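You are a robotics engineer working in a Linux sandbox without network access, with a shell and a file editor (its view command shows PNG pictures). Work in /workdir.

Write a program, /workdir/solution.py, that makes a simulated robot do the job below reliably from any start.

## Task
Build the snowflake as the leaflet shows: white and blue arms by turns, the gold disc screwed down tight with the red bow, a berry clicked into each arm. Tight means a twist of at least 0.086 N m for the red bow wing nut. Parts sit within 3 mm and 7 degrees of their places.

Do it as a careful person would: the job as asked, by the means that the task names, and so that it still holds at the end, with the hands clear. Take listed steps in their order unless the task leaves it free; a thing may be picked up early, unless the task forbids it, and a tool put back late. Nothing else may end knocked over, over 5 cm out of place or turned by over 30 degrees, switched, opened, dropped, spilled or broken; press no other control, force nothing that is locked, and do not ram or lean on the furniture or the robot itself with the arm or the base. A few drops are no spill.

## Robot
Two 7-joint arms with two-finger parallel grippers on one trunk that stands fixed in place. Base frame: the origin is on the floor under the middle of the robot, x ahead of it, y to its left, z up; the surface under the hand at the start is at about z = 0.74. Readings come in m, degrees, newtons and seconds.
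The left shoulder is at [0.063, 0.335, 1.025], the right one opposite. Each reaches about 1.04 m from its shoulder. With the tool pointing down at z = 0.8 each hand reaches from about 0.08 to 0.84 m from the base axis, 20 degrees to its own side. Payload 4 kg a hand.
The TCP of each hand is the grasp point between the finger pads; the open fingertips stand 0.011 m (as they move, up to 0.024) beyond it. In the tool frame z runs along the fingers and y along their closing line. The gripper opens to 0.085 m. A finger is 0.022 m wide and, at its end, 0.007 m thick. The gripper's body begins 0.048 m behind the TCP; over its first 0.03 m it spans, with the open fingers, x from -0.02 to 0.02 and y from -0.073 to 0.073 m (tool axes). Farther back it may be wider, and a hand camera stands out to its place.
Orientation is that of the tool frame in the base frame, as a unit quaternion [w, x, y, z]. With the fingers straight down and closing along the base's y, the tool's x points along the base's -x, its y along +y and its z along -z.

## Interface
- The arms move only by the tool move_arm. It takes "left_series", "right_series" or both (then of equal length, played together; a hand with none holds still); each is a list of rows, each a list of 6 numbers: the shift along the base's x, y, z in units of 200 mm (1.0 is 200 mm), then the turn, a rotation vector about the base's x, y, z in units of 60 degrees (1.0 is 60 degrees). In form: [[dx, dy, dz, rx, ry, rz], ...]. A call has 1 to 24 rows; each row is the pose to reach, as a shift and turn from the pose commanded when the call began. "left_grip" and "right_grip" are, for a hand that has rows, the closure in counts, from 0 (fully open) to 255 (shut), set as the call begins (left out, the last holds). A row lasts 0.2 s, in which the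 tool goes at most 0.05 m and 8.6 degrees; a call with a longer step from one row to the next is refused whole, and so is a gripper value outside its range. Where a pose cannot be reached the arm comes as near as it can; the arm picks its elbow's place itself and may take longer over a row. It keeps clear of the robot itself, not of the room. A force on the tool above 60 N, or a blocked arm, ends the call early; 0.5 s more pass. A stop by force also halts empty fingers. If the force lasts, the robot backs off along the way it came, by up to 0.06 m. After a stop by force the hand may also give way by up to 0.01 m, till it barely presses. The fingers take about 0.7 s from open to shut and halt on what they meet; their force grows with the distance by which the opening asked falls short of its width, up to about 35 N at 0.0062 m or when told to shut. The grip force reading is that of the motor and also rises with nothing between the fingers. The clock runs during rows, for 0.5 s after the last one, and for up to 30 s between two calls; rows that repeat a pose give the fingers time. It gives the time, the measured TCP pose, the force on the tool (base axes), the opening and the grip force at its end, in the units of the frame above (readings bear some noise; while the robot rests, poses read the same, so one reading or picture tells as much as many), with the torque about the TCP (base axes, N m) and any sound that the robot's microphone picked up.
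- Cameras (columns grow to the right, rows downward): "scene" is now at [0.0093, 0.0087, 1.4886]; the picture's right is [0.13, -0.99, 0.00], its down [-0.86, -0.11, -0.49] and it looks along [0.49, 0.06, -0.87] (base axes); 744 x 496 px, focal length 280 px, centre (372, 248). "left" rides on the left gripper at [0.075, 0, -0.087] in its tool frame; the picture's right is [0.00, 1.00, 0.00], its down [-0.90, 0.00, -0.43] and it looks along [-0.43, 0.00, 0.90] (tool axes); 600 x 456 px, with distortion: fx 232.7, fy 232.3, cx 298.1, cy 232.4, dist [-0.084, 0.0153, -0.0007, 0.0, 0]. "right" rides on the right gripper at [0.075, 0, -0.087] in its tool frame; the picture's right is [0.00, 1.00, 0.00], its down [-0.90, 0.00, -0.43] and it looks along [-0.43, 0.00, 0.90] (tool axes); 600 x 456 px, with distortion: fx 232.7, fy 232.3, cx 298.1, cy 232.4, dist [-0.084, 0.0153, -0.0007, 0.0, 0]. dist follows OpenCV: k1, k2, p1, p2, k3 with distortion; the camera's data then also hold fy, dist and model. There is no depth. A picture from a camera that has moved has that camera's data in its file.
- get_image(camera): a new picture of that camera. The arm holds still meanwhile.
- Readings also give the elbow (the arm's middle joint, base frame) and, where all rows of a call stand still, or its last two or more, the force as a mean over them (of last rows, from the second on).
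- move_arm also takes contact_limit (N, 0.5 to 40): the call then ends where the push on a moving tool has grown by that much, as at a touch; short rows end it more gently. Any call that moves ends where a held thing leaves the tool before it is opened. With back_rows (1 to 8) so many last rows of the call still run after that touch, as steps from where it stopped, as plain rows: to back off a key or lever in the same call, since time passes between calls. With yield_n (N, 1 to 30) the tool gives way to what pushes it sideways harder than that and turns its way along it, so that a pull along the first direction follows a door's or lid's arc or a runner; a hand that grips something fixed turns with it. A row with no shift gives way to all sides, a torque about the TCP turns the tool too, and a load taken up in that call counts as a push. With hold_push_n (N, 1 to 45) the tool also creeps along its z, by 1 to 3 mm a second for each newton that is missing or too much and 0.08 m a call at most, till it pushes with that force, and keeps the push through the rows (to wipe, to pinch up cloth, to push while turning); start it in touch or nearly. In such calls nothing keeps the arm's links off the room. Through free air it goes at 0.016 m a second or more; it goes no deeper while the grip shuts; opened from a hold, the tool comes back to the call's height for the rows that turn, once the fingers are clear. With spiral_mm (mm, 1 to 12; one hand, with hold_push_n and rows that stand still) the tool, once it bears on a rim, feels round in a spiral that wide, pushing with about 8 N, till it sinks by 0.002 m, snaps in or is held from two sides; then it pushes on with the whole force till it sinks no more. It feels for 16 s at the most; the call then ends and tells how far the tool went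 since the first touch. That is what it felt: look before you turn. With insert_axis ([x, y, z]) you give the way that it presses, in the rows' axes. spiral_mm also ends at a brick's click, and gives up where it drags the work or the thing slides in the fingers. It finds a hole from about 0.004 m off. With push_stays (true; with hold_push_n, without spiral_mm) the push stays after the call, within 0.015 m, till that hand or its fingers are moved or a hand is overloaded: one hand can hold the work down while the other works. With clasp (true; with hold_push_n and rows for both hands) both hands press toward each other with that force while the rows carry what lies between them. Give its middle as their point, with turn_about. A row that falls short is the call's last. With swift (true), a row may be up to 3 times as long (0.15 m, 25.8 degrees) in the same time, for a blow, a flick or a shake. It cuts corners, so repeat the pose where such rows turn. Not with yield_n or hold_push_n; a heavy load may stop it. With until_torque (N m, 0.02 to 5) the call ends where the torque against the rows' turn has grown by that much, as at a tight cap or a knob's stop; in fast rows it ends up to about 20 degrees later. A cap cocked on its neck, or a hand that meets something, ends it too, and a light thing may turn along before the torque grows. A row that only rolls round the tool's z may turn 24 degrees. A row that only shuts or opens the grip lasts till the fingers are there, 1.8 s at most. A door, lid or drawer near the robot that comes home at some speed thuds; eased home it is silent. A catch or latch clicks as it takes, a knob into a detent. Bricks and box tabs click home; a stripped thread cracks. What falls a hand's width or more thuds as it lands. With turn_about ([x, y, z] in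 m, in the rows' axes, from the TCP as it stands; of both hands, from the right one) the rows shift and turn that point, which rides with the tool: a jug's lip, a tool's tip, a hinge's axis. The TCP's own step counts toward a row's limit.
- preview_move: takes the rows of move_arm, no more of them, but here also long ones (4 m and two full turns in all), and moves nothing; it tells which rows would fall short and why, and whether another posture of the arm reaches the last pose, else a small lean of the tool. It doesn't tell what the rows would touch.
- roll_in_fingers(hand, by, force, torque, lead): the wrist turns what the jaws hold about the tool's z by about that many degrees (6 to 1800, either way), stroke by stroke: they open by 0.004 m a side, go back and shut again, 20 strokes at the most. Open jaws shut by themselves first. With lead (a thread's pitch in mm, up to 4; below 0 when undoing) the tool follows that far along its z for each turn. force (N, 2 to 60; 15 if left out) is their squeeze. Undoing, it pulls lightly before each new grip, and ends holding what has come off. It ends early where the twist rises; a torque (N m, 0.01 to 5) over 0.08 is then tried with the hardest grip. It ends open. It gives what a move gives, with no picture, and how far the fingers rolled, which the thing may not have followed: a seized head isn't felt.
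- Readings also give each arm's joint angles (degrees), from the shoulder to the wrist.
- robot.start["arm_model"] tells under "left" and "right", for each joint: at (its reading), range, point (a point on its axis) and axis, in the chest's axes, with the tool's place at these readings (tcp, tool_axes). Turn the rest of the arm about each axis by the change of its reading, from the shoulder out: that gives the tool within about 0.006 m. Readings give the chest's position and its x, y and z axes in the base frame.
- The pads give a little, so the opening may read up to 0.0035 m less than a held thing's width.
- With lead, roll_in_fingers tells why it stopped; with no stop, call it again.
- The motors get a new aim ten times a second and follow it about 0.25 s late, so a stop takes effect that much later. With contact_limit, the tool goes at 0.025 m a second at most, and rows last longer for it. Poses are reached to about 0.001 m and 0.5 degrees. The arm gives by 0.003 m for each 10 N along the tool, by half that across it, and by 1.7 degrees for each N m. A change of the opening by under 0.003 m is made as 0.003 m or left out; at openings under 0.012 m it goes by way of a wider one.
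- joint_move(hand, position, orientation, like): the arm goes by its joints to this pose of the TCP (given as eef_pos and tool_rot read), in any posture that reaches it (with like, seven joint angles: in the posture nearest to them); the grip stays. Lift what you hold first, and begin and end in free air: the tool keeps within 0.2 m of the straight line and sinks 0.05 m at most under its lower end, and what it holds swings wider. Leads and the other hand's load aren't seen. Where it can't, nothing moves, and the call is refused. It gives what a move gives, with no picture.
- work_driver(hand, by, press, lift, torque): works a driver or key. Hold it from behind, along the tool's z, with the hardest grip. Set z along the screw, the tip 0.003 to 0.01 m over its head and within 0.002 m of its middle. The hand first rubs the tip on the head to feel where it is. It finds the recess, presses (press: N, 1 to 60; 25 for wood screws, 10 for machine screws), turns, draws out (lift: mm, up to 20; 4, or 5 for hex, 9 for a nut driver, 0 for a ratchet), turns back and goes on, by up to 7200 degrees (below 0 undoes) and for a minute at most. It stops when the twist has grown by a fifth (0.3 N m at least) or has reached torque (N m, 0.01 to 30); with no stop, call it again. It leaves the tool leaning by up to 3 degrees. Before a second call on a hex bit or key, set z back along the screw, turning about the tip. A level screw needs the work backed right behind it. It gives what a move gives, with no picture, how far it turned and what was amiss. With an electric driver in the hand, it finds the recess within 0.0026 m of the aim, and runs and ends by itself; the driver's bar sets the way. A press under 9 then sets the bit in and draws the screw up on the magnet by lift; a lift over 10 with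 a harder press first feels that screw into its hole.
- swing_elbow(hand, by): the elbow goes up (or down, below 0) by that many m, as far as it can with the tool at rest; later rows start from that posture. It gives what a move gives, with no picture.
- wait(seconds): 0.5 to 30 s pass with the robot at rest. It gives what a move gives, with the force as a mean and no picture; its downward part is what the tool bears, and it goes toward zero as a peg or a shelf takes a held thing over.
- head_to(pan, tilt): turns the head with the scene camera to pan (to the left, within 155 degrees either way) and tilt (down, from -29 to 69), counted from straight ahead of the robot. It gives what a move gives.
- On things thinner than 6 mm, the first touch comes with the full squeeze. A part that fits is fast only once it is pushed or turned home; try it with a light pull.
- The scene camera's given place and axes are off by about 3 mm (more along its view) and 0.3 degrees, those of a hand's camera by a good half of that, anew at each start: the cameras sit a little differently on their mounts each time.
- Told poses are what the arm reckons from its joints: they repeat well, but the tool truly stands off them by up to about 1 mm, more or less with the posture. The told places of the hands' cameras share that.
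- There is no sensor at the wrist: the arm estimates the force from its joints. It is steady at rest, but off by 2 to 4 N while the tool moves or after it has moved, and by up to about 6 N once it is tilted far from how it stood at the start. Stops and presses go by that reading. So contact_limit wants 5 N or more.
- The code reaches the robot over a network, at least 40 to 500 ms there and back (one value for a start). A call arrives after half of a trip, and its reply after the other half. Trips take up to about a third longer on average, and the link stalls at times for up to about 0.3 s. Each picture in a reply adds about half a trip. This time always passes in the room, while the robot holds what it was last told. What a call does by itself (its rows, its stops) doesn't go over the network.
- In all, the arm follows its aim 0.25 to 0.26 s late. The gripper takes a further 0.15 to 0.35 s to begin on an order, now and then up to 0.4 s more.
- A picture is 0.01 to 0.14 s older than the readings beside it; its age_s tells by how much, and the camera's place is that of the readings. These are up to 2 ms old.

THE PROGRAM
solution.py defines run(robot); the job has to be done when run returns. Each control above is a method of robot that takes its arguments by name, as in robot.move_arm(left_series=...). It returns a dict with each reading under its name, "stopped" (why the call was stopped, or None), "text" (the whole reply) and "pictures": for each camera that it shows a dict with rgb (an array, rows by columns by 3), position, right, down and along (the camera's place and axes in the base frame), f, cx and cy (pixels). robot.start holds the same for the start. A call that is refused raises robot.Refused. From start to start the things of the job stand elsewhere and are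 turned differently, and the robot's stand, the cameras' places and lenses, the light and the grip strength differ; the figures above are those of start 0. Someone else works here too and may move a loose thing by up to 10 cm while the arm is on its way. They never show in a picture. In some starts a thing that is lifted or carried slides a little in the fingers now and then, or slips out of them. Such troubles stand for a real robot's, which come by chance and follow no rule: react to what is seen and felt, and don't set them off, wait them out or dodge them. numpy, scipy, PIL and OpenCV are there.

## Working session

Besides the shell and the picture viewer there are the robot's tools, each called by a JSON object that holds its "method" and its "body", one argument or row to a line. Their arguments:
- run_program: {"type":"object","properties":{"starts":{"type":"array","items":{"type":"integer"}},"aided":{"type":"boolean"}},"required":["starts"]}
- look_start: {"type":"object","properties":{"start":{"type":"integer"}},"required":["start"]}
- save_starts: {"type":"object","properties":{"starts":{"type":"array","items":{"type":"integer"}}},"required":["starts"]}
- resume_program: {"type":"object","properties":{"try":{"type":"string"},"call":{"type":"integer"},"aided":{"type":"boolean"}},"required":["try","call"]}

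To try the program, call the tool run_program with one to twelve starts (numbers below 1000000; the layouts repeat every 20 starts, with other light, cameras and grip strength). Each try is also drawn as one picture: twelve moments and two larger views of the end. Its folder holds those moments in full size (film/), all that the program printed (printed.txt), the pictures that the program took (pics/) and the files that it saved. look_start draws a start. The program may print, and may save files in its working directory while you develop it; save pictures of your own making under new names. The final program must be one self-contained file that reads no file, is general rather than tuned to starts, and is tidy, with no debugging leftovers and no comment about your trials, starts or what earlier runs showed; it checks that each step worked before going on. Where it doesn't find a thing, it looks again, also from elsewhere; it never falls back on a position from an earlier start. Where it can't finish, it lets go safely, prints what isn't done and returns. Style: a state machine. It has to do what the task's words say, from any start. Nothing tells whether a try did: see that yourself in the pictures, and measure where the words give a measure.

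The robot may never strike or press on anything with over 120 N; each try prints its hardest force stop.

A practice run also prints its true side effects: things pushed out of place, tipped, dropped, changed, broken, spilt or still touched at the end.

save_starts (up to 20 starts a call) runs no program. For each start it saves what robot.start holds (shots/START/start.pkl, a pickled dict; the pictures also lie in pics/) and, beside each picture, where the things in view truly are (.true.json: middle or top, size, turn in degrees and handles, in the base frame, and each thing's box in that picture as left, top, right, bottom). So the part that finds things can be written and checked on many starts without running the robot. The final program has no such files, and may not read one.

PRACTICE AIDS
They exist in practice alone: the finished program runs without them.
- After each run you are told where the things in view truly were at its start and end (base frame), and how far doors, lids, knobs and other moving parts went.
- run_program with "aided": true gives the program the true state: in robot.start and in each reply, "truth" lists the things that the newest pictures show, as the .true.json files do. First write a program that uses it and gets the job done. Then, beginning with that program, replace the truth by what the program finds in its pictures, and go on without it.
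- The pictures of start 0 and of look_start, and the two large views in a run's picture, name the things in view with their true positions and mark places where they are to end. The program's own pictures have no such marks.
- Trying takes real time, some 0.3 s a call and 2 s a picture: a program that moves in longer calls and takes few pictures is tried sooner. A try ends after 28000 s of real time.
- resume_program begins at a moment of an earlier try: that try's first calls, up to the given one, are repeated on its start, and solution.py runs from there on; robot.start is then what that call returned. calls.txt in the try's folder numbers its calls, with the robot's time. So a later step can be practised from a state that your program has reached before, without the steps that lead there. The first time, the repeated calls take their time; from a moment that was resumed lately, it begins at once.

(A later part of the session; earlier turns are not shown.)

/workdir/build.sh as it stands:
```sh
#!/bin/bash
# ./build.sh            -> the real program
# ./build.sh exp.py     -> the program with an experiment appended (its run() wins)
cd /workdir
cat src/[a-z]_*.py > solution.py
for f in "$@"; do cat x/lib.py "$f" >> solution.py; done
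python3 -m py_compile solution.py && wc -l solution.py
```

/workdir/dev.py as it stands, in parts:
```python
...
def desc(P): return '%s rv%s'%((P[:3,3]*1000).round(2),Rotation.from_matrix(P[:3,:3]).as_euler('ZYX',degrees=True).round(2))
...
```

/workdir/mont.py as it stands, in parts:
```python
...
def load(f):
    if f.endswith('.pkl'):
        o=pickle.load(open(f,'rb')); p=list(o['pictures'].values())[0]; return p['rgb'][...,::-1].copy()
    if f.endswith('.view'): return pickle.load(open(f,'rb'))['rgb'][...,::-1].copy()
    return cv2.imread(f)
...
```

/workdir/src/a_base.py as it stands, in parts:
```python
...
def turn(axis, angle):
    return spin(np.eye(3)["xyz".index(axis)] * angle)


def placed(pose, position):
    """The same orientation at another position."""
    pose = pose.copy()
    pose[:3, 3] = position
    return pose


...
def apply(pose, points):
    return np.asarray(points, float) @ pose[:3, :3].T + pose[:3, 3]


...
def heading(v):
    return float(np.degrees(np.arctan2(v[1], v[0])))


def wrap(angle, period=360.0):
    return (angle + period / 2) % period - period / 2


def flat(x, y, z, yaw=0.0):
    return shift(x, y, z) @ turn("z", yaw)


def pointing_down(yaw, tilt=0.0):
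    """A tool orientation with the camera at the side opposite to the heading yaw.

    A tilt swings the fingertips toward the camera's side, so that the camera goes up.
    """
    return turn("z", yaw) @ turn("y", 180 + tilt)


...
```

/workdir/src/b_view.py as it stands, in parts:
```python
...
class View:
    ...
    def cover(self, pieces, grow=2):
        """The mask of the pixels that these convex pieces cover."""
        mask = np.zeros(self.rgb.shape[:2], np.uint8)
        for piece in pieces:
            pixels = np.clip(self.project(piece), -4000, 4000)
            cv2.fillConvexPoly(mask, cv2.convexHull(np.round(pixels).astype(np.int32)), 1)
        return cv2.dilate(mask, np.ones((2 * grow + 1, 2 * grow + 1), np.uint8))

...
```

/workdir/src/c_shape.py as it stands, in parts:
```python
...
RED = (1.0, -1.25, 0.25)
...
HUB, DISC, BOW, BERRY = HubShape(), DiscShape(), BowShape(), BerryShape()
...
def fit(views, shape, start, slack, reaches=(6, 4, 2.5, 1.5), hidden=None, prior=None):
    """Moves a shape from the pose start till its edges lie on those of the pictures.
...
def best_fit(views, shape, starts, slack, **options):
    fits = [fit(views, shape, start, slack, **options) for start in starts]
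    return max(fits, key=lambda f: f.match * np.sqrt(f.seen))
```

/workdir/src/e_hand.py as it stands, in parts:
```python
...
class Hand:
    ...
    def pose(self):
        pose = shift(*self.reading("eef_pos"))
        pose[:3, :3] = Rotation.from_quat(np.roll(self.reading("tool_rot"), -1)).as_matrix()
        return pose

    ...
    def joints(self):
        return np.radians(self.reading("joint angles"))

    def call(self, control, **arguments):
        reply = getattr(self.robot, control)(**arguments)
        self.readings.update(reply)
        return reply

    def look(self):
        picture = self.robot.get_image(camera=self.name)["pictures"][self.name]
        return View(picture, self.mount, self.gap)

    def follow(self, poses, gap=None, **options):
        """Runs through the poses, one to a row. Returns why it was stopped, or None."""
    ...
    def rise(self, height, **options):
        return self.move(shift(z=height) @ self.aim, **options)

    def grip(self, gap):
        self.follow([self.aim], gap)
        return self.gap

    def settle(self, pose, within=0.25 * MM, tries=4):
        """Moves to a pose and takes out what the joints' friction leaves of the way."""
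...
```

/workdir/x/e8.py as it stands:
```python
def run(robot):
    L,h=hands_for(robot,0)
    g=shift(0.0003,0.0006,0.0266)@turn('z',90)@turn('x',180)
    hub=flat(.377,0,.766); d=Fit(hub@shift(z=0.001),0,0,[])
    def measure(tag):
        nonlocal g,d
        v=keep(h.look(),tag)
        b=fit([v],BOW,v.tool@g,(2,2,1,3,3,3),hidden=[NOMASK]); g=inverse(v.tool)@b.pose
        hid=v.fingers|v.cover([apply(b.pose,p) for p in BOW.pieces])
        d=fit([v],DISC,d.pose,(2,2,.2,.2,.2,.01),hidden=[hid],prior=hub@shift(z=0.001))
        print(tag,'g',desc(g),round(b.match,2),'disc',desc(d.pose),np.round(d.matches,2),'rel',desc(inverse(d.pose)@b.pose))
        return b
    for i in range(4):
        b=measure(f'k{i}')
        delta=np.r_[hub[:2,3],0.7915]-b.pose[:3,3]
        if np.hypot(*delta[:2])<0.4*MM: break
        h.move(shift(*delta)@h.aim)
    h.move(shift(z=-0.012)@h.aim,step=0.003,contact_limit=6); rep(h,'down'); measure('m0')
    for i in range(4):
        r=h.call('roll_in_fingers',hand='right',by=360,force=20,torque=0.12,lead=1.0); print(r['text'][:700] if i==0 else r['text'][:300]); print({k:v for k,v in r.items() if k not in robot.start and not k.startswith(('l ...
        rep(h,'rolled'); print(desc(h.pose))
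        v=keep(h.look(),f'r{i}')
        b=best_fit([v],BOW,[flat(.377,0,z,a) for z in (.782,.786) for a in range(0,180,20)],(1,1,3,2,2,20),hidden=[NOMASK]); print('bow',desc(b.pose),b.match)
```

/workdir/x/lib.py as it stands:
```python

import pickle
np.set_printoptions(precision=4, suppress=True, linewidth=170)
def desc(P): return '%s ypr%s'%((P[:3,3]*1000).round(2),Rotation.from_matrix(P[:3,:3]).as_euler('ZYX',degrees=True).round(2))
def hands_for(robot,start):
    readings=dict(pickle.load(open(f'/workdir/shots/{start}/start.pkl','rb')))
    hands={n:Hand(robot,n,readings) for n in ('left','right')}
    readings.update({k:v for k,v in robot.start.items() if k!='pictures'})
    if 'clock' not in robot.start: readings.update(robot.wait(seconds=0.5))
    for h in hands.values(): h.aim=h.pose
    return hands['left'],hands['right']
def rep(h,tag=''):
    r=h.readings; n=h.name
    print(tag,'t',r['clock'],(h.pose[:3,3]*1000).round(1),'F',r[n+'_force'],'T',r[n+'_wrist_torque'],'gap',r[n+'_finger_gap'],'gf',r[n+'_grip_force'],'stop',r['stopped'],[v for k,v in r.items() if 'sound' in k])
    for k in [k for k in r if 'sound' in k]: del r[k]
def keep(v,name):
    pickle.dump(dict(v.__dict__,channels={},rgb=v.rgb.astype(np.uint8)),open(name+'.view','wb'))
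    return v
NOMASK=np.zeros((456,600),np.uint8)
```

{"method": "resume_program", "body": {
  "try": "008_start0",
  "call": 79
}}

```text
start 0: the program ran to its end; ended at 232 s after 13 calls; force stops 0; side effects: none; picture: runs/009_start0/film.png
truly, at the start (base frame, m): white snowflake arm middle [0.359, 0.386, 0.749], turned 97.0 degrees; blue snowflake arm middle [0.36, 0.235, 0.758], turned -90.0 degrees; white snowflake arm middle [0.36, 0.165, 0.758], turned -90.0 degrees; blue snowflake arm middle [0.346, -0.116, 0.758], turned -147.0 degrees; white snowflake arm middle [0.359, -0.235, 0.758], turned -90.0 degrees; blue snowflake arm middle [0.318, -0.333, 0.758], turned -173.0 degrees; gold cover disc middle [0.48, -0.19, 0.756], turned -90.0 degrees; red berry peg middle [0.464, 0.376, 0.746], turned 86.0 degrees; red berry peg middle [0.502, 0.276, 0.757], turned 70.0 degrees; red berry peg middle [0.58, 0.321, 0.746], turned -148.0 degrees; red berry peg middle [0.476, -0.054, 0.757], turned -78.0 degrees; red berry peg middle [0.416, -0.079, 0.757], turned 156.0 degrees; red berry peg middle [0.478, 0.175, 0.765], turned -90.0 degrees; red bow wing nut middle [0.501, -0.264, 0.756], turned 73.0 degrees; snowflake hub middle [0.378, 0.0, 0.769], turned -90.0 degrees; snowflake work board middle [0.388, 0.0, 0.751], turned -90.0 degrees
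truly, at the end (base frame, m): white snowflake arm middle [0.359, 0.386, 0.749], turned 97.0 degrees; blue snowflake arm middle [0.359, 0.235, 0.758], turned -90.0 degrees; white snowflake arm middle [0.359, 0.165, 0.758], turned -90.0 degrees; blue snowflake arm middle [0.346, -0.116, 0.758], turned -147.0 degrees; white snowflake arm middle [0.448, 0.001, 0.758], turned -89.0 degrees; blue snowflake arm middle [0.318, -0.333, 0.758], turned -173.0 degrees; gold cover disc middle [0.477, -0.17, 0.756], turned -90.0 degrees; red berry peg middle [0.464, 0.376, 0.746], turned 86.0 degrees; red berry peg middle [0.501, 0.276, 0.757], turned 159.0 degrees; red berry peg middle [0.58, 0.321, 0.746], turned -148.0 degrees; red berry peg middle [0.462, -0.056, 0.757], turned -168.0 degrees; red berry peg middle [0.41, -0.092, 0.757], turned -114.0 degrees; red berry peg middle [0.478, 0.175, 0.765], turned -90.0 degrees; red bow wing nut middle [0.501, -0.264, 0.756], turned 73.0 degrees; snowflake hub middle [0.377, 0.001, 0.769], turned -92.0 degrees; snowflake work board middle [0.388, 0.0, 0.751], turned -90.0 degrees
ist_torque: [0.09, -0.07, 0.05]
left_finger_gap: 0.0851
left_grip_force: 0.0
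left_joint angles: [31.2, 28.6, 61.2, 92.2, -25.8, 74.6, -145.9]
left_elbow: [0.2411, 0.2309, 1.3921]
right_eef_pos: [0.3772, 0.0002, 0.8065]
right_tool_rot: [0.003, 1.0, -0.004, -0.002]
right_force: [-0.2, -0.7, 0.3]
right_mean force: [-0.03, -0.82, 0.37]
right_wrist_torque: [0.19, 0.09, 0.09]
right_finger_gap: 0.0129
right_grip_force: 0.0
right_joint angles: [60.5, 39.0, 21.8, 102.8, -20.1, 42.5, -28.4]
right_elbow: [0.1958, -0.101, 1.35]
chest posi
{'fingers rolled': 360.0, 'strokes': 3}
rolled t 130.9 [377.2   0.2 806.5] F [-0.2, -0.7, 0.3] T [0.19, 0.09, 0.09] gap 0.0129 gf 0.0 stop None []
[377.2   0.2 806.5] ypr[ -0.46   0.23 179.66]
bow [377.43   0.09 782.82] ypr[119.44  -0.08   0.27] 0.042682926829268296
clock: 164.4
left_eef_pos: [0.4951, 0.3948, 0.9966]
left_tool_rot: [0.001, 0.0, 1.0, -0.001]
left_force: [-0.9, -0.2, 0.0]
left_mean force: [-0.9, -0.26, 0.08]
left_wrist_torque: [0.02, -0.02, 0.14]
left_finger_gap: 0.0851
left_grip_force: 0.0
left_joint angles: [31.2, 28.5, 61.2, 92.2, -25.8, 74.6,
{'fingers rolled': 360.0, 'strokes': 4}
rolled t 164.4 [376.3   0.7 807. ] F [0.0, -0.2, 1.1] T [0.18, 0.12, -0.11] gap 0.0129 gf 0.1 stop None []
[376.3   0.7 807. ] ypr[ -0.46   0.69 180.  ]
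bow [376.96  -0.27 782.31] ypr[119.75  -0.15  -0.11] 0.04878048780487805
clock: 198.2
left_eef_pos: [0.4951, 0.3948, 0.9966]
left_tool_rot: [0.001, 0.0, 1.0, -0.001]
left_force: [-2.2, -0.2, 0.8]
left_mean force: [-2.12, -0.26, 0.7]
left_wrist_torque: [0.06, -0.18, 0.12]
left_finger_gap: 0.0851
left_grip_force: 0.1
left_joint angles: [31.2, 28.5, 61.2, 92.2, -25.8, 74.6,
{'fingers rolled': 360.0, 'strokes': 4}
rolled t 198.2 [376.3   0.3 806.9] F [0.7, -0.3, -0.4] T [0.32, 0.32, -0.04] gap 0.0129 gf 0.0 stop None []
[376.3   0.3 806.9] ypr[  -0.46    0.57 -179.77]
bow [376.93   0.09 782.6 ] ypr[59.36  0.02 -0.1 ] 0.054878048780487805
clock: 231.6
left_eef_pos: [0.4951, 0.3948, 0.9966]
left_tool_rot: [0.001, 0.0, 1.0, -0.001]
left_force: [-1.3, -0.6, -0.1]
left_mean force: [-1.25, -0.5, -0.13]
left_wrist_torque: [0.01, -0.11, 0.08]
left_finger_gap: 0.0851
left_grip_force: 0.0
left_joint angles: [31.2, 28.5, 61.2, 92.2, -25.8, 74.
{'fingers rolled': 360.0, 'strokes': 4}
rolled t 231.6 [376.6  -0.4 806.9] F [0.7, -1.8, -0.6] T [0.43, 0.31, 0.0] gap 0.0129 gf 0.1 stop None []
[376.6  -0.4 806.9] ypr[ -0.57   0.69 179.88]
bow [376.93  -0.13 782.56] ypr[59.26 -0.09 -0.01] 0.054878048780487805
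```

```bash
cd /workdir && head -5 runs/009_start0/printed.txt | cut -c1-220; cat runs/009_start0/calls.txt | tr '\n' ';' | cut -c1-2500; echo; cat runs/008_start0/calls.txt | tr '\n' ';' | cut -c1-2500; ls runs/009_start0 runs/009_start0/pics runs/009_start0/film
```

```text
k0 g [ 0.69 -0.88 26.73] ypr[  89.51    1.07 -179.81] 0.07 disc [377.01   0.   767.  ] ypr[-0.  0. -0.] [0. 0.] rel [  24.71 -106.97   32.33] ypr[90.33 -0.58  0.2 ]
k1 g [ 0.69 -0.88 26.73] ypr[  89.51    1.07 -179.81] 0.0 disc [377.   0. 767.] ypr[0. 0. 0.] [0. 0.] rel [-0.03 -0.36 24.36] ypr[90.34 -0.53  0.18]
down t 106.9 [378.1   1.1 805.9] F [-0.6, -1.0, 0.5] T [0.25, 0.1, -0.14] gap 0.0384 gf 0.0 stop None []
m0 g [ 0.69 -0.88 26.73] ypr[  89.51    1.07 -179.81] 0.0 disc [377.   0. 767.] ypr[0. 0. 0.] [0. 0.] rel [ 0.5  -0.15 12.31] ypr[90.34 -0.59  0.21]
clock: 130.9
1 3.2 s joint_move;2 4.3 s move_arm;3 5.4 s move_arm;4 6.5 s move_arm;5 7.5 s move_arm;6 8.6 s move_arm;7 9.6 s move_arm;8 10.7 s move_arm;9 11.8 s move_arm;10 12.9 s move_arm;11 13.9 s move_arm;12 15.0 s move_arm;13 16.1 s move_arm;14 17.1 s move_arm;15 18.1 s move_arm;16 19.2 s move_arm;17 20.3 s move_arm;18 21.5 s move_arm;19 22.5 s move_arm;20 23.6 s move_arm;21 24.6 s move_arm;22 25.8 s move_arm;23 26.8 s move_arm;24 27.9 s move_arm;25 28.9 s move_arm;26 30.1 s move_arm;27 31.1 s move_arm;28 32.9 s move_arm;29 33.2 s get_image;30 34.8 s move_arm;31 36.4 s move_arm;32 36.7 s get_image;33 38.2 s move_arm;34 38.6 s get_image;35 49.6 s wait;36 50.0 s get_image;37 52.5 s move_arm;38 53.7 s move_arm;39 54.7 s move_arm;40 56.8 s move_arm;41 58.2 s move_arm;42 59.4 s move_arm;43 59.8 s get_image;44 62.6 s move_arm;45 63.0 s get_image;46 64.6 s move_arm;47 65.7 s move_arm;48 66.7 s move_arm;49 67.8 s move_arm;50 68.9 s move_arm;51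 69.2 s get_image;52 71.0 s move_arm;53 71.4 s get_image;54 73.5 s move_arm;55 73.8 s get_image;56 75.2 s move_arm;57 75.6 s get_image;58 76.8 s move_arm;59 77.2 s get_image;60 78.5 s move_arm;61 78.8 s get_image;62 80.2 s move_arm;63 82.5 s move_arm;64 82.9 s get_image;65 84.7 s move_arm;66 85.8 s move_arm;67 86.1 s get_image;68 89.4 s move_arm;69 89.8 s get_image;70 91.2 s move_arm;71 92.4 s move_arm;72 93.5 s move_arm;73 94.6 s move_arm;74 95.6 s move_arm;75 97.0 s move_arm;76 97.4 s get_image;77 100.9 s move_arm;78 101.2 s get_image;79 102.5 s move_arm;80 102.8 s get_image;81 104.5 s move_arm;82 104.8 s get_image;83 106.9 s move_arm;84 107.2 s get_image;85 130.9 s roll_in_fingers;86 131.2 s get_image;87 164.4 s roll_in_fingers;88 164.8 s get_image;89 198.2 s roll_in_fingers;90 198.6 s get_image;91 231.6 s roll_in_fingers;92 232.0 s get_image;

1 3.2 s joint_move;2 4.3 s move_arm;3 5.4 s move_arm;4 6.5 s move_arm;5 7.5 s move_arm;6 8.6 s move_arm;7 9.6 s move_arm;8 10.7 s move_arm;9 11.8 s move_arm;10 12.9 s move_arm;11 13.9 s move_arm;12 15.0 s move_arm;13 16.1 s move_arm;14 17.1 s move_arm;15 18.1 s move_arm;16 19.2 s move_arm;17 20.3 s move_arm;18 21.5 s move_arm;19 22.5 s move_arm;20 23.6 s move_arm;21 24.6 s move_arm;22 25.8 s move_arm;23 26.8 s move_arm;24 27.9 s move_arm;25 28.9 s move_arm;26 30.1 s move_arm;27 31.1 s move_arm;28 32.9 s move_arm;29 33.2 s get_image;30 34.8 s move_arm;31 36.4 s move_arm;32 36.7 s get_image;33 38.2 s move_arm;34 38.6 s get_image;35 49.6 s wait;36 50.0 s get_image;37 52.5 s move_arm;38 53.7 s move_arm;39 54.7 s move_arm;40 56.8 s move_arm;41 58.2 s move_arm;42 59.4 s move_arm;43 59.8 s get_image;44 62.6 s move_arm;45 63.0 s get_image;46 64.6 s move_arm;47 65.7 s move_arm;48 66.7 s move_arm;49 67.8 s move_arm;50 68.9 s move_arm;51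 69.2 s get_image;52 71.0 s move_arm;53 71.4 s get_image;54 74.3 s move_arm;55 74.7 s get_image;56 76.3 s move_arm;57 76.6 s get_image;58 77.8 s move_arm;59 78.2 s get_image;60 79.5 s move_arm;61 79.9 s get_image;62 81.3 s move_arm;63 83.7 s move_arm;64 84.1 s get_image;65 85.8 s move_arm;66 86.9 s move_arm;67 87.2 s get_image;68 90.5 s move_arm;69 90.8 s get_image;70 92.3 s move_arm;71 93.4 s move_arm;72 94.5 s move_arm;73 95.6 s move_arm;74 96.7 s move_arm;75 98.3 s move_arm;76 98.6 s get_image;77 102.1 s move_arm;78 102.5 s get_image;79 103.8 s move_arm;80 104.1 s get_image;
runs/009_start0:
calls.txt
film
film.png
k0.view
k1.view
m0.view
pics
printed.txt
r0.view
r1.view
r2.view
r3.view
solution.py

runs/009_start0/film:
00_52s.png
01_58s.png
02_71s.png
03_77s.png
04_82s.png
05_89s.png
06_101s.png
07_107s.png
08_131s.png
09_164s.png
10_232s.png
11_232s.png

runs/009_start0/pics:
099_right.json
099_right.png
101_right.json
101_right.png
104_right.json
104_right.png
107_right.json
107_right.png
110_right.json
110_right.png
113_right.json
113_right.png
116_right.json
116_right.png
```

View /workdir/runs/009_start0/film.png

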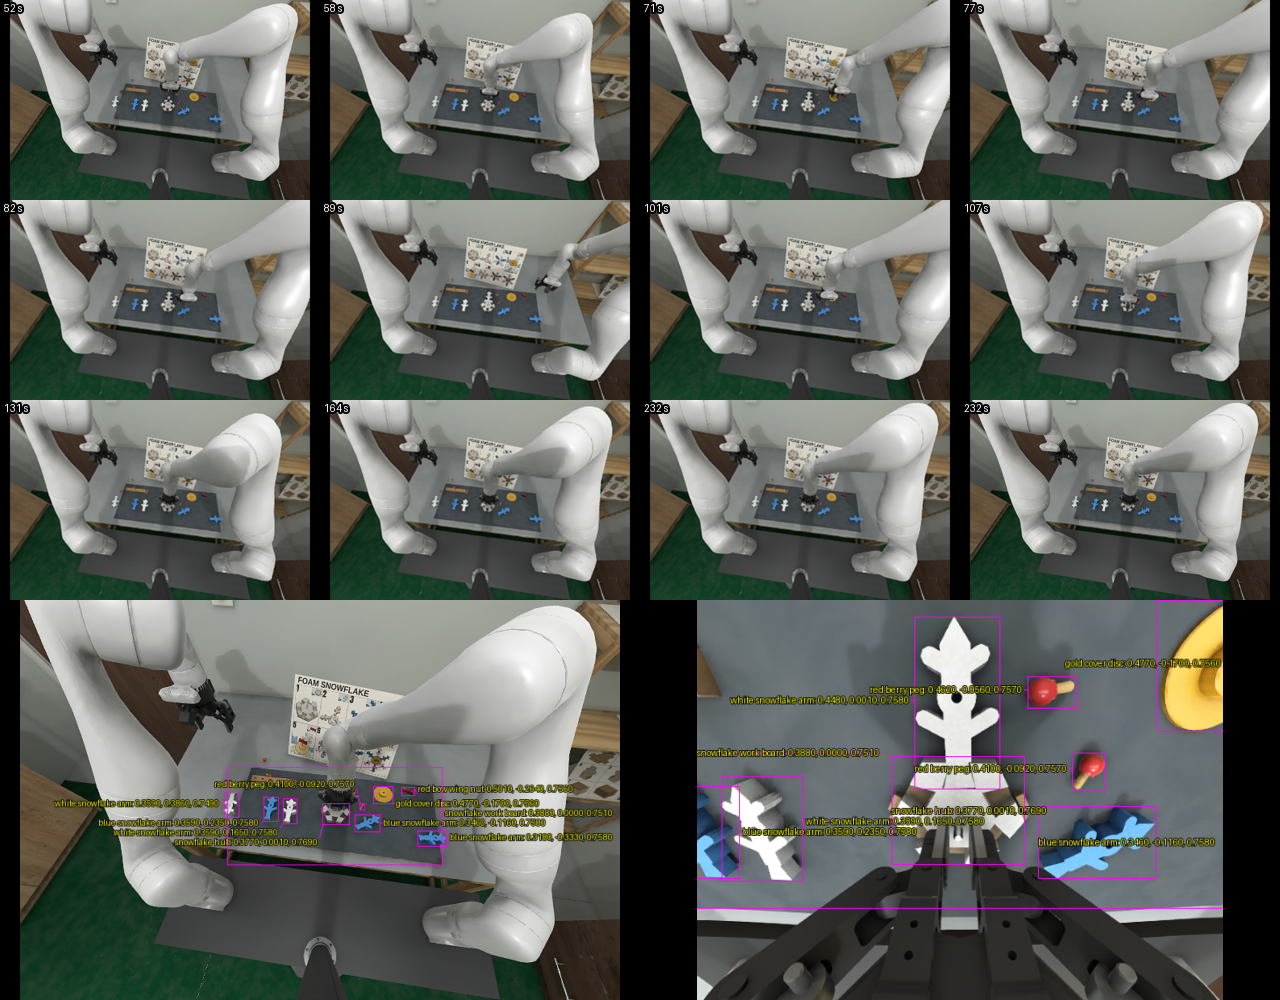

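```bash
cd /workdir
python3 - <<'EOF'
a=open('/workdir/x/e7.py').read()
a=a[:a.index("    for i in range(4):\n        v=keep(h.look(),f'k{i}')")]
b=open('/workdir/x/e8.py').read()
b=b[b.index("    hub=flat(.377"):]
b=b.replace("print(r['text'][:700] if i==0 else r['text'][:300]);","print([l for l in r['text'].split('\\n') if not l.startswith(('left','right','chest','head','clock'))]);")
open('/workdir/x/e9.py','w').write(a+b)
EOF
./build.sh x/e9.py
```

```text
790 solution.py
```

{"method": "resume_program", "body": {
  "try": "006_start0",
  "call": 38
}}

```text
start 0: the program ran to its end; ended at 233 s after 51 calls; force stops 0; side effects: none; picture: runs/010_start0/film.png
truly, at the start (base frame, m): white snowflake arm middle [0.359, 0.386, 0.749], turned 97.0 degrees; blue snowflake arm middle [0.36, 0.235, 0.758], turned -90.0 degrees; white snowflake arm middle [0.36, 0.165, 0.758], turned -90.0 degrees; blue snowflake arm middle [0.346, -0.116, 0.758], turned -147.0 degrees; white snowflake arm middle [0.359, -0.235, 0.758], turned -90.0 degrees; blue snowflake arm middle [0.318, -0.333, 0.758], turned -173.0 degrees; gold cover disc middle [0.48, -0.19, 0.756], turned -90.0 degrees; red berry peg middle [0.464, 0.376, 0.746], turned 86.0 degrees; red berry peg middle [0.502, 0.276, 0.757], turned 70.0 degrees; red berry peg middle [0.58, 0.321, 0.746], turned -148.0 degrees; red berry peg middle [0.476, -0.054, 0.757], turned -78.0 degrees; red berry peg middle [0.416, -0.079, 0.757], turned 156.0 degrees; red berry peg middle [0.478, 0.175, 0.765], turned -90.0 degrees; red bow wing nut middle [0.501, -0.264, 0.756], turned 73.0 degrees; snowflake hub middle [0.378, 0.0, 0.769], turned -90.0 degrees; snowflake work board middle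 [0.388, 0.0, 0.751], turned -90.0 degrees
truly, at the end (base frame, m): white snowflake arm middle [0.359, 0.386, 0.749], turned 97.0 degrees; blue snowflake arm middle [0.36, 0.235, 0.758], turned -90.0 degrees; white snowflake arm middle [0.36, 0.165, 0.758], turned -90.0 degrees; blue snowflake arm middle [0.346, -0.116, 0.758], turned -147.0 degrees; white snowflake arm middle [0.449, -0.001, 0.758], turned -91.0 degrees; blue snowflake arm middle [0.318, -0.333, 0.758], turned -173.0 degrees; gold cover disc middle [0.377, 0.001, 0.774], turned -88.0 degrees; red berry peg middle [0.464, 0.376, 0.746], turned 86.0 degrees; red berry peg middle [0.502, 0.276, 0.757], turned 70.0 degrees; red berry peg middle [0.58, 0.321, 0.746], turned -148.0 degrees; red berry peg middle [0.476, -0.054, 0.757], turned -78.0 degrees; red berry peg middle [0.416, -0.079, 0.757], turned 156.0 degrees; red berry peg middle [0.478, 0.175, 0.765], turned -90.0 degrees; red bow wing nut middle [0.378, 0.0, 0.79], turned 90.0 degrees; snowflake hub middle [0.378, 0.0, 0.769], turned -92.0 degrees; snowflake work board middle [0.388, 0.0, 0.751], turned -90.0 degrees
-263.3  775.1] F [0.5, -2.6, 0.6] T [0.6, -0.01, -0.03] gap 0.042 gf 20.9 stop None []
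bow [ 499.16 -262.68  748.77] ypr[72.58  0.06  0.2 ] 0.7108433734939759
g [ 0.26  0.59 26.22] ypr[  90.2    -0.18 -179.84]
k0 g [-0.86  0.45 28.09] ypr[ 90.54  -0.22 179.71] 0.78 disc [376.66  -0.26 767.02] ypr[-0. -0.  0.] [0.74 1.  ] rel [ 2.38  0.89 24.51] ypr[89.54  0.23 -0.42]
k1 g [-1.26  0.45 28.52] ypr[ 90.48  -0.25 178.82] 0.81 disc [377.16  -0.16 767.04] ypr[-0.   -0.01 -0.01] [0.86 0.  ] rel [ 0.64 -0.14 24.19] ypr[89.62  0.22 -1.32]
k2 g [-1.51  0.46 28.85] ypr[ 90.6   -0.37 178.82] 0.81 disc [377.44  -0.07 767.02] ypr[-0.    0.01 -0.01] [0.87 0.  ] rel [-0.31  0.48 23.67] ypr[89.5   0.34 -1.34]
k3 g [-1.7   0.37 28.96] ypr[ 90.95  -0.86 178.36] 0.84 disc [377.25  -0.06 767.01] ypr[-0.    0.02 -0.01] [0.82 0.  ] rel [-0.45  0.11 24.97] ypr[89.12  0.84 -1.81]
down t 104.4 [375.5  -0.4 813.1] F [0.8, -0.9, 0.9] T [0.29, 0.14, 0.02] gap 0.042 gf 20.1 stop stopped in row 5 (right hand): the force on the tool changed by as much as was asked; the commanded pose now lies on the row's line, as far along as the tool got []
m0 g [-1.62  0.25 29.08] ypr[ 91.11  -1.2  179.14] 0.81 disc [375.33   0.73 766.97] ypr[ 0.    0.07 -0.  ] [0.9 0. ] rel [ 1.99 -0.69 16.93] ypr[88.97  1.14 -1.03]
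['fingers rolled: 360.0', 'strokes: 3']
{'fingers rolled': 360.0, 'strokes': 3}
rolled t 128.1 [376.2  -0.9 812.7] F [-0.3, 0.4, 1.4] T [0.16, 0.03, 0.0] gap 0.0619 gf 0.0 stop None []
[376.2  -0.9 812.7] ypr[ -0.     0.11 179.77]
bow [376.98  -0.04 784.27] ypr[89.96 -0.17  0.82] 0.8373493975903614
['fingers rolled: 360.0', 'strokes: 4']
{'fingers rolled': 360.0, 'strokes': 4}
rolled t 162.4 [377.   -0.1 812.4] F [0.8, -0.2, 0.5] T [0.13, 0.27, -0.06] gap 0.0619 gf 0.1 stop None []
[377.   -0.1 812.4] ypr[ -0.     0.23 179.89]
bow [377.09  -0.14 783.35] ypr[90.09 -0.01  1.11] 0.7650602409638554
['fingers rolled: 360.0', 'strokes: 4']
{'fingers rolled': 360.0, 'strokes': 4}
rolled t 197.8 [377.1   0.5 812.2] F [-0.4, -1.4, 0.4] T [0.4, 0.15, 0.05] gap 0.0619 gf 0.1 stop None []
[377.1   0.5 812.2] ypr[  0.23   0.69 179.43]
bow [376.95  -0.2  782.13] ypr[90.76  0.65  0.31] 0.7710843373493976
['fingers rolled: 360.0', 'strokes: 4']
{'fingers rolled': 360.0, 'strokes': 4}
rolled t 232.5 [377.8   0.1 813.6] F [-0.1, -0.6, -0.7] T [0.35, 0.11, -0.06] gap 0.0619 gf 0.1 stop None []
[377.8   0.1 813.6] ypr[ -0.12   1.37 179.31]
bow [377.22   0.01 781.61] ypr[89.58 -0.42  0.91] 0.8734939759036144
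```

```bash
cd /workdir; tail -2 runs/010_start0/calls.txt; cat > x/e10.py <<'EOF'
def run(robot):
    L,h=hands_for(robot,0)
    def bow(tag):
        v=keep(h.look(),tag)
        b=best_fit([v],BOW,[flat(.377,0,z,a) for z in (.782,) for a in range(0,180,15)],(1,1,3,1,1,20),hidden=[NOMASK]); 
        d=fit([v],DISC,flat(.377,0,.767),(2,2,2,.2,.2,.01),hidden=[v.fingers|v.cover([apply(b.pose,p) for p in BOW.pieces])])
        print('bow',desc(b.pose),round(b.match,2),'disc',desc(d.pose)); return b
    b=bow('a')
    if b.match<0.5: return
    for i in range(3):
        yaw=wrap(heading(b.pose[:3,0])-90,180)
        h.settle(placed(pointing_down(yaw),b.pose[:3,3]+[0.0003,-0.0005,0.026]))
        r=h.call('roll_in_fingers',hand='right',by=720,force=15,torque=0.13,lead=1.0); h.aim=h.pose
        print([l for l in r['text'].split('\n') if not l.startswith(('left','right','chest','head','clock'))]); rep(h,'rolled'); print(desc(h.pose))
        b=bow(f'r{i}')
        if r['fingers rolled']<700: break
    h.rise(0.04); bow('z')
EOF
./build.sh x/e10.py
```

```text
88 232.5 s roll_in_fingers
89 232.8 s get_image
744 solution.py
```

{"method": "resume_program", "body": {
  "try": "010_start0",
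  "call": 88
}}

```text
start 0: the program ran to its end; ended at 344 s after 18 calls; force stops 0; side effects: flake bow is still touched; picture: runs/011_start0/film.png
truly, at the start (base frame, m): white snowflake arm middle [0.359, 0.386, 0.749], turned 97.0 degrees; blue snowflake arm middle [0.36, 0.235, 0.758], turned -90.0 degrees; white snowflake arm middle [0.36, 0.165, 0.758], turned -90.0 degrees; blue snowflake arm middle [0.346, -0.116, 0.758], turned -147.0 degrees; white snowflake arm middle [0.359, -0.235, 0.758], turned -90.0 degrees; blue snowflake arm middle [0.318, -0.333, 0.758], turned -173.0 degrees; gold cover disc middle [0.48, -0.19, 0.756], turned -90.0 degrees; red berry peg middle [0.464, 0.376, 0.746], turned 86.0 degrees; red berry peg middle [0.502, 0.276, 0.757], turned 70.0 degrees; red berry peg middle [0.58, 0.321, 0.746], turned -148.0 degrees; red berry peg middle [0.476, -0.054, 0.757], turned -78.0 degrees; red berry peg middle [0.416, -0.079, 0.757], turned 156.0 degrees; red berry peg middle [0.478, 0.175, 0.765], turned -90.0 degrees; red bow wing nut middle [0.501, -0.264, 0.756], turned 73.0 degrees; snowflake hub middle [0.378, 0.0, 0.769], turned -90.0 degrees; snowflake work board middle [0.388, 0.0, 0.751], turned -90.0 degrees
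truly, at the end (base frame, m): white snowflake arm middle [0.359, 0.386, 0.749], turned 97.0 degrees; blue snowflake arm middle [0.359, 0.235, 0.758], turned -90.0 degrees; white snowflake arm middle [0.359, 0.165, 0.758], turned -90.0 degrees; blue snowflake arm middle [0.346, -0.116, 0.758], turned -147.0 degrees; white snowflake arm middle [0.448, -0.001, 0.797], turned -91.0 degrees; blue snowflake arm middle [0.318, -0.333, 0.758], turned -173.0 degrees; gold cover disc middle [0.376, 0.0, 0.813], turned -87.0 degrees; red berry peg middle [0.464, 0.376, 0.746], turned 86.0 degrees; red berry peg middle [0.501, 0.276, 0.757], turned 159.0 degrees; red berry peg middle [0.58, 0.321, 0.746], turned -148.0 degrees; red berry peg middle [0.462, -0.057, 0.757], turned -168.0 degrees; red berry peg middle [0.41, -0.092, 0.757], turned -114.0 degrees; red berry peg middle [0.478, 0.175, 0.765], turned -90.0 degrees; red bow wing nut middle [0.376, 0.0, 0.827], turned 55.0 degrees; snowflake hub middle [0.377, 0.0, 0.808], turned -92.0 degrees; snowflake work board middle [0.388, 0.0, 0.751], turned -90.0 degrees
bow [377.6   -0.21 781.8 ] ypr[90.27  0.1   0.43] 0.8 disc [377.74  -0.63 768.77] ypr[-0.   -0.02  0.01]
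['fingers rolled: 700.0', 'strokes: 5']
rolled t 305.9 [376.1  -0.  808.4] F [-0.2, -0.4, 0.5] T [0.09, 0.07, -0.07] gap 0.0619 gf 0.1 stop None []
[376.1  -0.  808.4] ypr[-159.61    0.16 -179.62]
bow [376.57   0.62 778.47] ypr[110.77  -0.08  -0.93] 0.9 disc [374.97  -0.57 766.62] ypr[ 0.    0.03 -0.  ]
['fingers rolled: 31.0', 'strokes: 1', 'stopped: the grip shut on nothing']
rolled t 341.0 [377.2   0.7 805. ] F [-0.5, -0.1, 0.1] T [0.19, -0.17, -0.03] gap 0.0151 gf 34.6 stop the grip shut on nothing []
[377.2   0.7 805. ] ypr[ 44.16  -0.17 179.81]
bow [377.35   0.72 779.74] ypr[55.27 -0.31 -0.23] 0.54 disc [377.09   0.89 767.75] ypr[ 0.   -0.01 -0.  ]
bow [375.11   1.05 782.69] ypr[37.89 -0.16 -0.27] 0.25 disc [378.46   2.14 766.44] ypr[-0.  0. -0.]
```

```bash
cd /workdir
python3 - <<'EOF'
import pickle
o=pickle.load(open('/workdir/shots/0/start.pkl','rb')); print(o['arm_model']['right']['range'])
EOF
cat > x/e11.py <<'EOF'
def run(robot):
    L,h=hands_for(robot,0)
    def bow(tag):
        v=keep(h.look(),tag)
        b=best_fit([v],BOW,[flat(.377,0,z,a) for z in (.782,) for a in range(0,180,15)],(1,1,3,1,1,20),hidden=[NOMASK]); 
        print('bow',desc(b.pose),round(b.match,2)); return b
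    def tz(): return h.readings['right_wrist_torque'][2]
    def roll(by,step=20,**kw):
        n=int(np.ceil(abs(by)/step)); a=h.aim
        return h.follow([placed(turn('z',by*(i+1)/n)@a,a[:3,3]) for i in range(n)],**kw)
    h.settle(placed(pointing_down(180),[.3770,.0003,.808]))
    for k in range(4):
        h.grip(0.039); t0=tz()
        s=roll(-150 if k==3 else -180,until_torque=0.2); print(k,'stroke',t0,tz(),s,desc(h.pose),np.degrees(h.joints[6]).round(),h.readings['clock'])
        if k==3 or s: break
        h.grip(0.052); roll(180,24); bow(f's{k}')
    h.grip(0.052); roll(150,24); roll(30,24); b=bow('s3')
    print(h.robot.get_image(camera='right').get('truth'))
    for i in range(60):
        h.grip(0.039) if i==0 else None
        s=roll(-6,rest=0) if False else roll(-6)
        a=tz(); r=h.call('wait',seconds=0.5)
        print(i,round(heading(-h.pose[:3,0]),1),a,tz(),h.readings['right_finger_gap'],h.readings['right_grip_force'],s,[l for l in r['text'].split('\n') if 'sound' in l or 'hear' in l],[v for k,v in h.readings.items() if 'sound' in k])
        if abs(tz())>1.2 or i>=27: break
    h.grip(0.055); h.rise(0.03); bow('z')
EOF
./build.sh x/e11.py
```

```text
[[-175.0, 175.0], [-126.0, 126.0], [-175.0, 175.0], [2.0, 145.0], [-175.0, 175.0], [-117.0, 117.0], [-175.0, 175.0]]
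752 solution.py
```

{"method": "resume_program", "body": {
  "try": "010_start0",
  "call": 88,
  "aided": true
}}

```text
start 0: the program ran to its end; ended at 348 s after 86 calls; force stops 0; side effects: none; picture: runs/012_start0/film.png
truly, at the start (base frame, m): white snowflake arm middle [0.359, 0.386, 0.749], turned 97.0 degrees; blue snowflake arm middle [0.36, 0.235, 0.758], turned -90.0 degrees; white snowflake arm middle [0.36, 0.165, 0.758], turned -90.0 degrees; blue snowflake arm middle [0.346, -0.116, 0.758], turned -147.0 degrees; white snowflake arm middle [0.359, -0.235, 0.758], turned -90.0 degrees; blue snowflake arm middle [0.318, -0.333, 0.758], turned -173.0 degrees; gold cover disc middle [0.48, -0.19, 0.756], turned -90.0 degrees; red berry peg middle [0.464, 0.376, 0.746], turned 86.0 degrees; red berry peg middle [0.502, 0.276, 0.757], turned 70.0 degrees; red berry peg middle [0.58, 0.321, 0.746], turned -148.0 degrees; red berry peg middle [0.476, -0.054, 0.757], turned -78.0 degrees; red berry peg middle [0.416, -0.079, 0.757], turned 156.0 degrees; red berry peg middle [0.478, 0.175, 0.765], turned -90.0 degrees; red bow wing nut middle [0.501, -0.264, 0.756], turned 73.0 degrees; snowflake hub middle [0.378, 0.0, 0.769], turned -90.0 degrees; snowflake work board middle [0.388, 0.0, 0.751], turned -90.0 degrees
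truly, at the end (base frame, m): white snowflake arm middle [0.359, 0.386, 0.749], turned 97.0 degrees; blue snowflake arm middle [0.36, 0.235, 0.758], turned -90.0 degrees; white snowflake arm middle [0.36, 0.165, 0.758], turned -90.0 degrees; blue snowflake arm middle [0.346, -0.116, 0.758], turned -147.0 degrees; white snowflake arm middle [0.449, 0.0, 0.758], turned -90.0 degrees; blue snowflake arm middle [0.318, -0.333, 0.758], turned -173.0 degrees; gold cover disc middle [0.377, 0.0, 0.774], turned -86.0 degrees; red berry peg middle [0.464, 0.376, 0.746], turned 86.0 degrees; red berry peg middle [0.502, 0.276, 0.757], turned 70.0 degrees; red berry peg middle [0.58, 0.321, 0.746], turned -148.0 degrees; red berry peg middle [0.476, -0.054, 0.757], turned -78.0 degrees; red berry peg middle [0.416, -0.079, 0.757], turned 156.0 degrees; red berry peg middle [0.478, 0.175, 0.765], turned -90.0 degrees; red bow wing nut middle [0.377, 0.001, 0.788], turned 139.0 degrees; snowflake hub middle [0.377, 0.001, 0.769], turned -91.0 degrees; snowflake work board middle [0.388, 0.0, 0.751], turned -90.0 degrees
e': [0.464, 0.376, 0.746], 'size': [0.016, 0.016, 0.027], 'yaw': 86.0, 'tilt': 73, 'foot_top_z': [0.733, 0.76]}, {'name': 'red berry peg', 'centre': [0.502, 0.276, 0.757], 'size': [0.016, 0.016, 0.027], 'yaw': 70.0, 'tilt': 90, 'foot_top_z': [0.749, 0.765]}, {'name': 'red berry peg', 'centre': [0.58, 0.321, 0.746], 'size': [0.016, 0.016, 0.027], 'yaw': -148.0, 'tilt': 73, 'foot_top_z': [0.733, 0.76]}, {'name': 'red berry peg', 'centre': [0.476, -0.054, 0.757], 'size': [0.016, 0.016, 0.027], 'yaw': -78.0, 'tilt': 90, 'foot_top_z': [0.749, 0.765]}, {'name': 'red berry peg', 'centre': [0.416, -0.079, 0.757], 'size': [0.016, 0.016, 0.027], 'yaw': 156.0, 'tilt': 90, 'foot_top_z':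 [0.749, 0.765]}, {'name': 'red berry peg', 'centre': [0.478, 0.175, 0.765], 'size': [0.016, 0.016, 0.027], 'yaw': -90.0, 'tilt': 0, 'foot_top_z': [0.751, 0.778]}, {'name': 'red bow wing nut', 'centre': [0.377, 0.0, 0.789], 'size': [0.042, 0.015, 0.014], 'yaw': -53.0, 'tilt': 0, 'foot_top_z': [0.782, 0.796]}, {'name': 'snowflake hub', 'centre': [0.377, 0.0, 0.769], 'size': [0.097, 0.084, 0.04], 'yaw': -90.0, 'tilt': 0, 'foot_top_z': [0.749, 0.789]}, {'name': 'snowflake work board', 'centre': [0.388, 0.0, 0.751], 'size': [0.72, 0.3, 0.023], 'yaw': -90.0, 'tilt': 0, 'foot_top_z': [0.74, 0.763]}]
0 -148.5 0.09 0.08 0.042 20.3 None [] []
1 -154.7 0.06 0.05 0.042 20.2 None [] []
2 -160.7 0.0 0.0 0.042 20.0 None [] []
3 -166.4 -0.07 -0.06 0.042 20.2 None [] []
4 -172.5 -0.04 -0.03 0.042 20.4 None [] []
5 -178.5 0.04 0.05 0.042 20.0 None [] []
6 175.3 -0.11 -0.12 0.042 20.1 None [] []
7 169.4 -0.05 -0.04 0.042 20.3 None [] []
8 163.6 -0.04 -0.06 0.042 20.1 None [] []
9 157.3 0.0 0.0 0.042 19.9 None [] []
10 151.3 0.02 0.02 0.042 19.9 None [] []
11 145.3 0.0 0.0 0.042 20.1 None [] []
12 139.3 -0.04 -0.04 0.042 19.8 None [] []
13 133.3 -0.04 -0.05 0.042 20.4 None [] []
14 127.1 -0.04 -0.06 0.042 20.5 None [] []
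15 121.4 0.09 0.1 0.042 20.0 None [] []
16 115.1 -0.06 -0.07 0.042 20.2 None [] []
17 109.3 -0.13 -0.11 0.042 20.5 None [] []
18 103.5 -0.13 -0.12 0.042 20.4 None [] []
19 97.4 -0.12 -0.11 0.042 20.6 None [] []
20 91.1 -0.07 -0.06 0.042 20.3 None [] []
21 85.3 0.01 0.02 0.042 19.9 None [] []
22 79.3 0.11 0.12 0.042 20.6 None [] []
23 73.4 0.02 0.02 0.042 20.6 None [] []
24 67.5 -0.05 -0.03 0.042 20.2 None [] []
25 61.2 -0.05 -0.04 0.042 20.0 None [] []
26 55.4 -0.01 0.0 0.042 20.1 None [] []
27 49.1 0.03 0.03 0.042 20.2 None [] []
bow [376.97   0.57 778.59] ypr[139.03   0.23  -0.38] 0.94
```

```bash
cd /workdir && head -9 runs/012_start0/printed.txt | cut -c1-260; tail -4 runs/012_start0/calls.txt
```

```text
0 stroke 0.18 -0.03 None [376.4  -0.  807.9] ypr[179.77   0.23 179.54] -164.0 244.1
bow [377.2    0.41 781.33] ypr[90.01 -0.11  0.32] 0.8
1 stroke -0.04 0.01 None [377.5   0.7 808.7] ypr[ 179.77    0.34 -179.77] -166.0 256.1
bow [377.37   0.47 780.09] ypr[89.79  0.02  0.46] 0.77
2 stroke -0.15 0.02 stopped in row 8 (right hand): the torque grew by the amount asked; the commanded pose is now the measured one [377.6   0.2 808.1] ypr[-143.17   -0.04  179.75] -139.0 267.7
bow [376.94   0.35 780.16] ypr[126.7   -0.04   0.47] 0.84
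[{'name': 'white snowflake arm', 'centre': [0.359, 0.386, 0.749], 'size': [0.049, 0.093, 0.018], 'yaw': 97.0, 'tilt': 0, 'foot_top_z': [0.74, 0.758]}, {'name': 'blue snowflake arm', 'centre': [0.36, 0.235, 0.758], 'size': [0.049, 0.093, 0.018], 'yaw': -90.0, '
0 -148.5 0.09 0.08 0.042 20.3 None [] []
1 -154.7 0.06 0.05 0.042 20.2 None [] []
171 344.6 s wait
172 346.1 s move_arm
173 347.1 s move_arm
174 347.4 s get_image
```

```bash
cd /workdir && cat > x/e12.py <<'EOF'
def run(robot):
    L,h=hands_for(robot,0)
    def bow(tag):
        v=keep(h.look(),tag)
        b=best_fit([v],BOW,[flat(.377,0,z,a) for z in (.780,) for a in range(0,180,15)],(1,1,3,1,1,20),hidden=[NOMASK]); 
        print('bow',desc(b.pose),round(b.match,2)); return b
    def tz(): return h.readings['right_wrist_torque'][2]
    def roll(by,step=20,**kw):
        n=int(np.ceil(abs(by)/step)); a=h.aim
        return h.follow([placed(turn('z',by*(i+1)/n)@a,a[:3,3]) for i in range(n)],**kw)
    for k in range(3):
        h.grip(0.055); b=bow(f's{k}')
        yaw=heading(b.pose[:3,0])-90; yaw=wrap(yaw-240,180)+240
        cur=heading(-h.pose[:3,0])%360
        roll(yaw-cur,24); h.settle(placed(pointing_down(yaw),[.3770,.0005,.807])); h.grip(0.039)
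        out=[]
        for i in range(22):
            s=roll(-8); r=h.readings
            snd=[l for l in r['text'].split('\n') if 'sound' in l or 'hear' in l]
            out.append((round(heading(-h.pose[:3,0]),1),tz(),r['right_finger_gap'],*snd))
            if abs(tz())>1.5: break
        print(k,h.readings['clock'],out)
        if abs(tz())>1.5: break
    h.grip(0.055); h.rise(0.03); bow('z')
EOF
./build.sh x/e12.py
```

```text
751 solution.py
```

{"method": "resume_program", "body": {
  "try": "012_start0",
  "call": 171
}}

```text
start 0: the program ran to its end; ended at 464 s after 95 calls; force stops 0; side effects: none; picture: runs/013_start0/film.png
truly, at the start (base frame, m): white snowflake arm middle [0.359, 0.386, 0.749], turned 97.0 degrees; blue snowflake arm middle [0.36, 0.235, 0.758], turned -90.0 degrees; white snowflake arm middle [0.36, 0.165, 0.758], turned -90.0 degrees; blue snowflake arm middle [0.346, -0.116, 0.758], turned -147.0 degrees; white snowflake arm middle [0.359, -0.235, 0.758], turned -90.0 degrees; blue snowflake arm middle [0.318, -0.333, 0.758], turned -173.0 degrees; gold cover disc middle [0.48, -0.19, 0.756], turned -90.0 degrees; red berry peg middle [0.464, 0.376, 0.746], turned 86.0 degrees; red berry peg middle [0.502, 0.276, 0.757], turned 70.0 degrees; red berry peg middle [0.58, 0.321, 0.746], turned -148.0 degrees; red berry peg middle [0.476, -0.054, 0.757], turned -78.0 degrees; red berry peg middle [0.416, -0.079, 0.757], turned 156.0 degrees; red berry peg middle [0.478, 0.175, 0.765], turned -90.0 degrees; red bow wing nut middle [0.501, -0.264, 0.756], turned 73.0 degrees; snowflake hub middle [0.378, 0.0, 0.769], turned -90.0 degrees; snowflake work board middle [0.388, 0.0, 0.751], turned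 -90.0 degrees
truly, at the end (base frame, m): white snowflake arm middle [0.359, 0.386, 0.749], turned 97.0 degrees; blue snowflake arm middle [0.36, 0.235, 0.758], turned -90.0 degrees; white snowflake arm middle [0.36, 0.165, 0.758], turned -90.0 degrees; blue snowflake arm middle [0.346, -0.116, 0.758], turned -147.0 degrees; white snowflake arm middle [0.449, 0.0, 0.758], turned -89.0 degrees; blue snowflake arm middle [0.318, -0.333, 0.758], turned -173.0 degrees; gold cover disc middle [0.377, 0.0, 0.774], turned -86.0 degrees; red berry peg middle [0.464, 0.376, 0.746], turned 86.0 degrees; red berry peg middle [0.515, 0.271, 0.757], turned -19.0 degrees; red berry peg middle [0.58, 0.321, 0.746], turned -148.0 degrees; red berry peg middle [0.462, -0.057, 0.757], turned -168.0 degrees; red berry peg middle [0.41, -0.092, 0.757], turned -114.0 degrees; red berry peg middle [0.478, 0.175, 0.765], turned -90.0 degrees; red bow wing nut middle [0.377, 0.001, 0.788], turned 40.0 degrees; snowflake hub middle [0.377, 0.001, 0.769], turned -91.0 degrees; snowflake work board middle [0.388, 0.0, 0.751], turned -90.0 degrees
bow [376.91   0.86 778.38] ypr[139.07  -0.01  -0.59] 0.83
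0 382.9 [(-138.7, -0.09, 0.042), (-146.5, -0.13, 0.042), (-154.8, -0.07, 0.042), (-162.9, -0.09, 0.042), (-170.8, -0.01, 0.042), (-178.9, -0.05, 0.042), (173.3, -0.11, 0.042), (165.3, -0.15, 0.042), (157.6, 0.05, 0.042), (149.6, 0.09, 0.042), (141.9, 0.18, 0.042), (134.4, 0.41, 0.0423), (125.5, 0.24, 0.0431), (117.6, 0.09, 0.0431), (109.4, -0.03, 0.0423), (101.4, 0.06, 0.0409), (93.1, -0.04, 0.0487), (84.9, 0.0, 0.0389), (77.1, 0.0, 0.0389), (68.9, -0.07, 0.0389), (61.2, -0.02, 0.0389), (53.1, 0.07, 0.0389)]
bow [376.62  -0.34 779.19] ypr[46.61  0.35 -0.4 ] 0.84
1 420.0 [(-50.6, 0.42, 0.0423), (-58.8, 0.18, 0.0431), (-66.9, 0.06, 0.0428), (-75.2, -0.06, 0.042), (-83.4, -0.14, 0.0487), (-89.7, -0.06, 0.0389), (-97.9, -0.18, 0.0389), (-105.4, -0.12, 0.0389), (-113.6, -0.11, 0.0389), (-121.8, -0.06, 0.0389), (-129.4, 0.07, 0.0389), (-137.5, 0.11, 0.0389), (-145.8, -0.04, 0.0389), (-153.9, -0.06, 0.0389), (-161.5, 0.08, 0.0389), (-169.6, 0.12, 0.0389), (-177.8, 0.07, 0.0389), (174.5, -0.13, 0.0389), (166.6, 0.34, 0.04), (159.0, 0.24, 0.0417), (151.0, 0.23, 0.0428), (143.2, 0.15, 0.0431)]
bow [377.31  -0.03 779.7 ] ypr[40.42  0.13  0.64] 0.93
2 460.4 [(-56.9, 0.27, 0.0428), (-65.1, 0.28, 0.0431), (-73.4, 0.07, 0.0423), (-81.6, -0.05, 0.0409), (-89.3, 0.05, 0.0445), (-97.2, 0.13, 0.0384), (-105.3, 0.03, 0.0384), (-113.3, -0.05, 0.0384), (-121.3, -0.11, 0.0384), (-129.6, -0.15, 0.0384), (-136.9, 0.04, 0.0384), (-145.6, 0.0, 0.0384), (-153.1, -0.17, 0.0384), (-161.4, -0.12, 0.0384), (-169.3, 0.0, 0.0384), (-177.4, -0.08, 0.0384), (174.7, -0.07, 0.0389), (166.8, -0.1, 0.0395), (159.2, 0.07, 0.0417), (151.4, 0.34, 0.0428), (142.9, 0.11, 0.0431), (134.8, -0.14, 0.0428)]
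bow [376.89   0.53 778.94] ypr[40.21  0.06  0.36] 0.94
```

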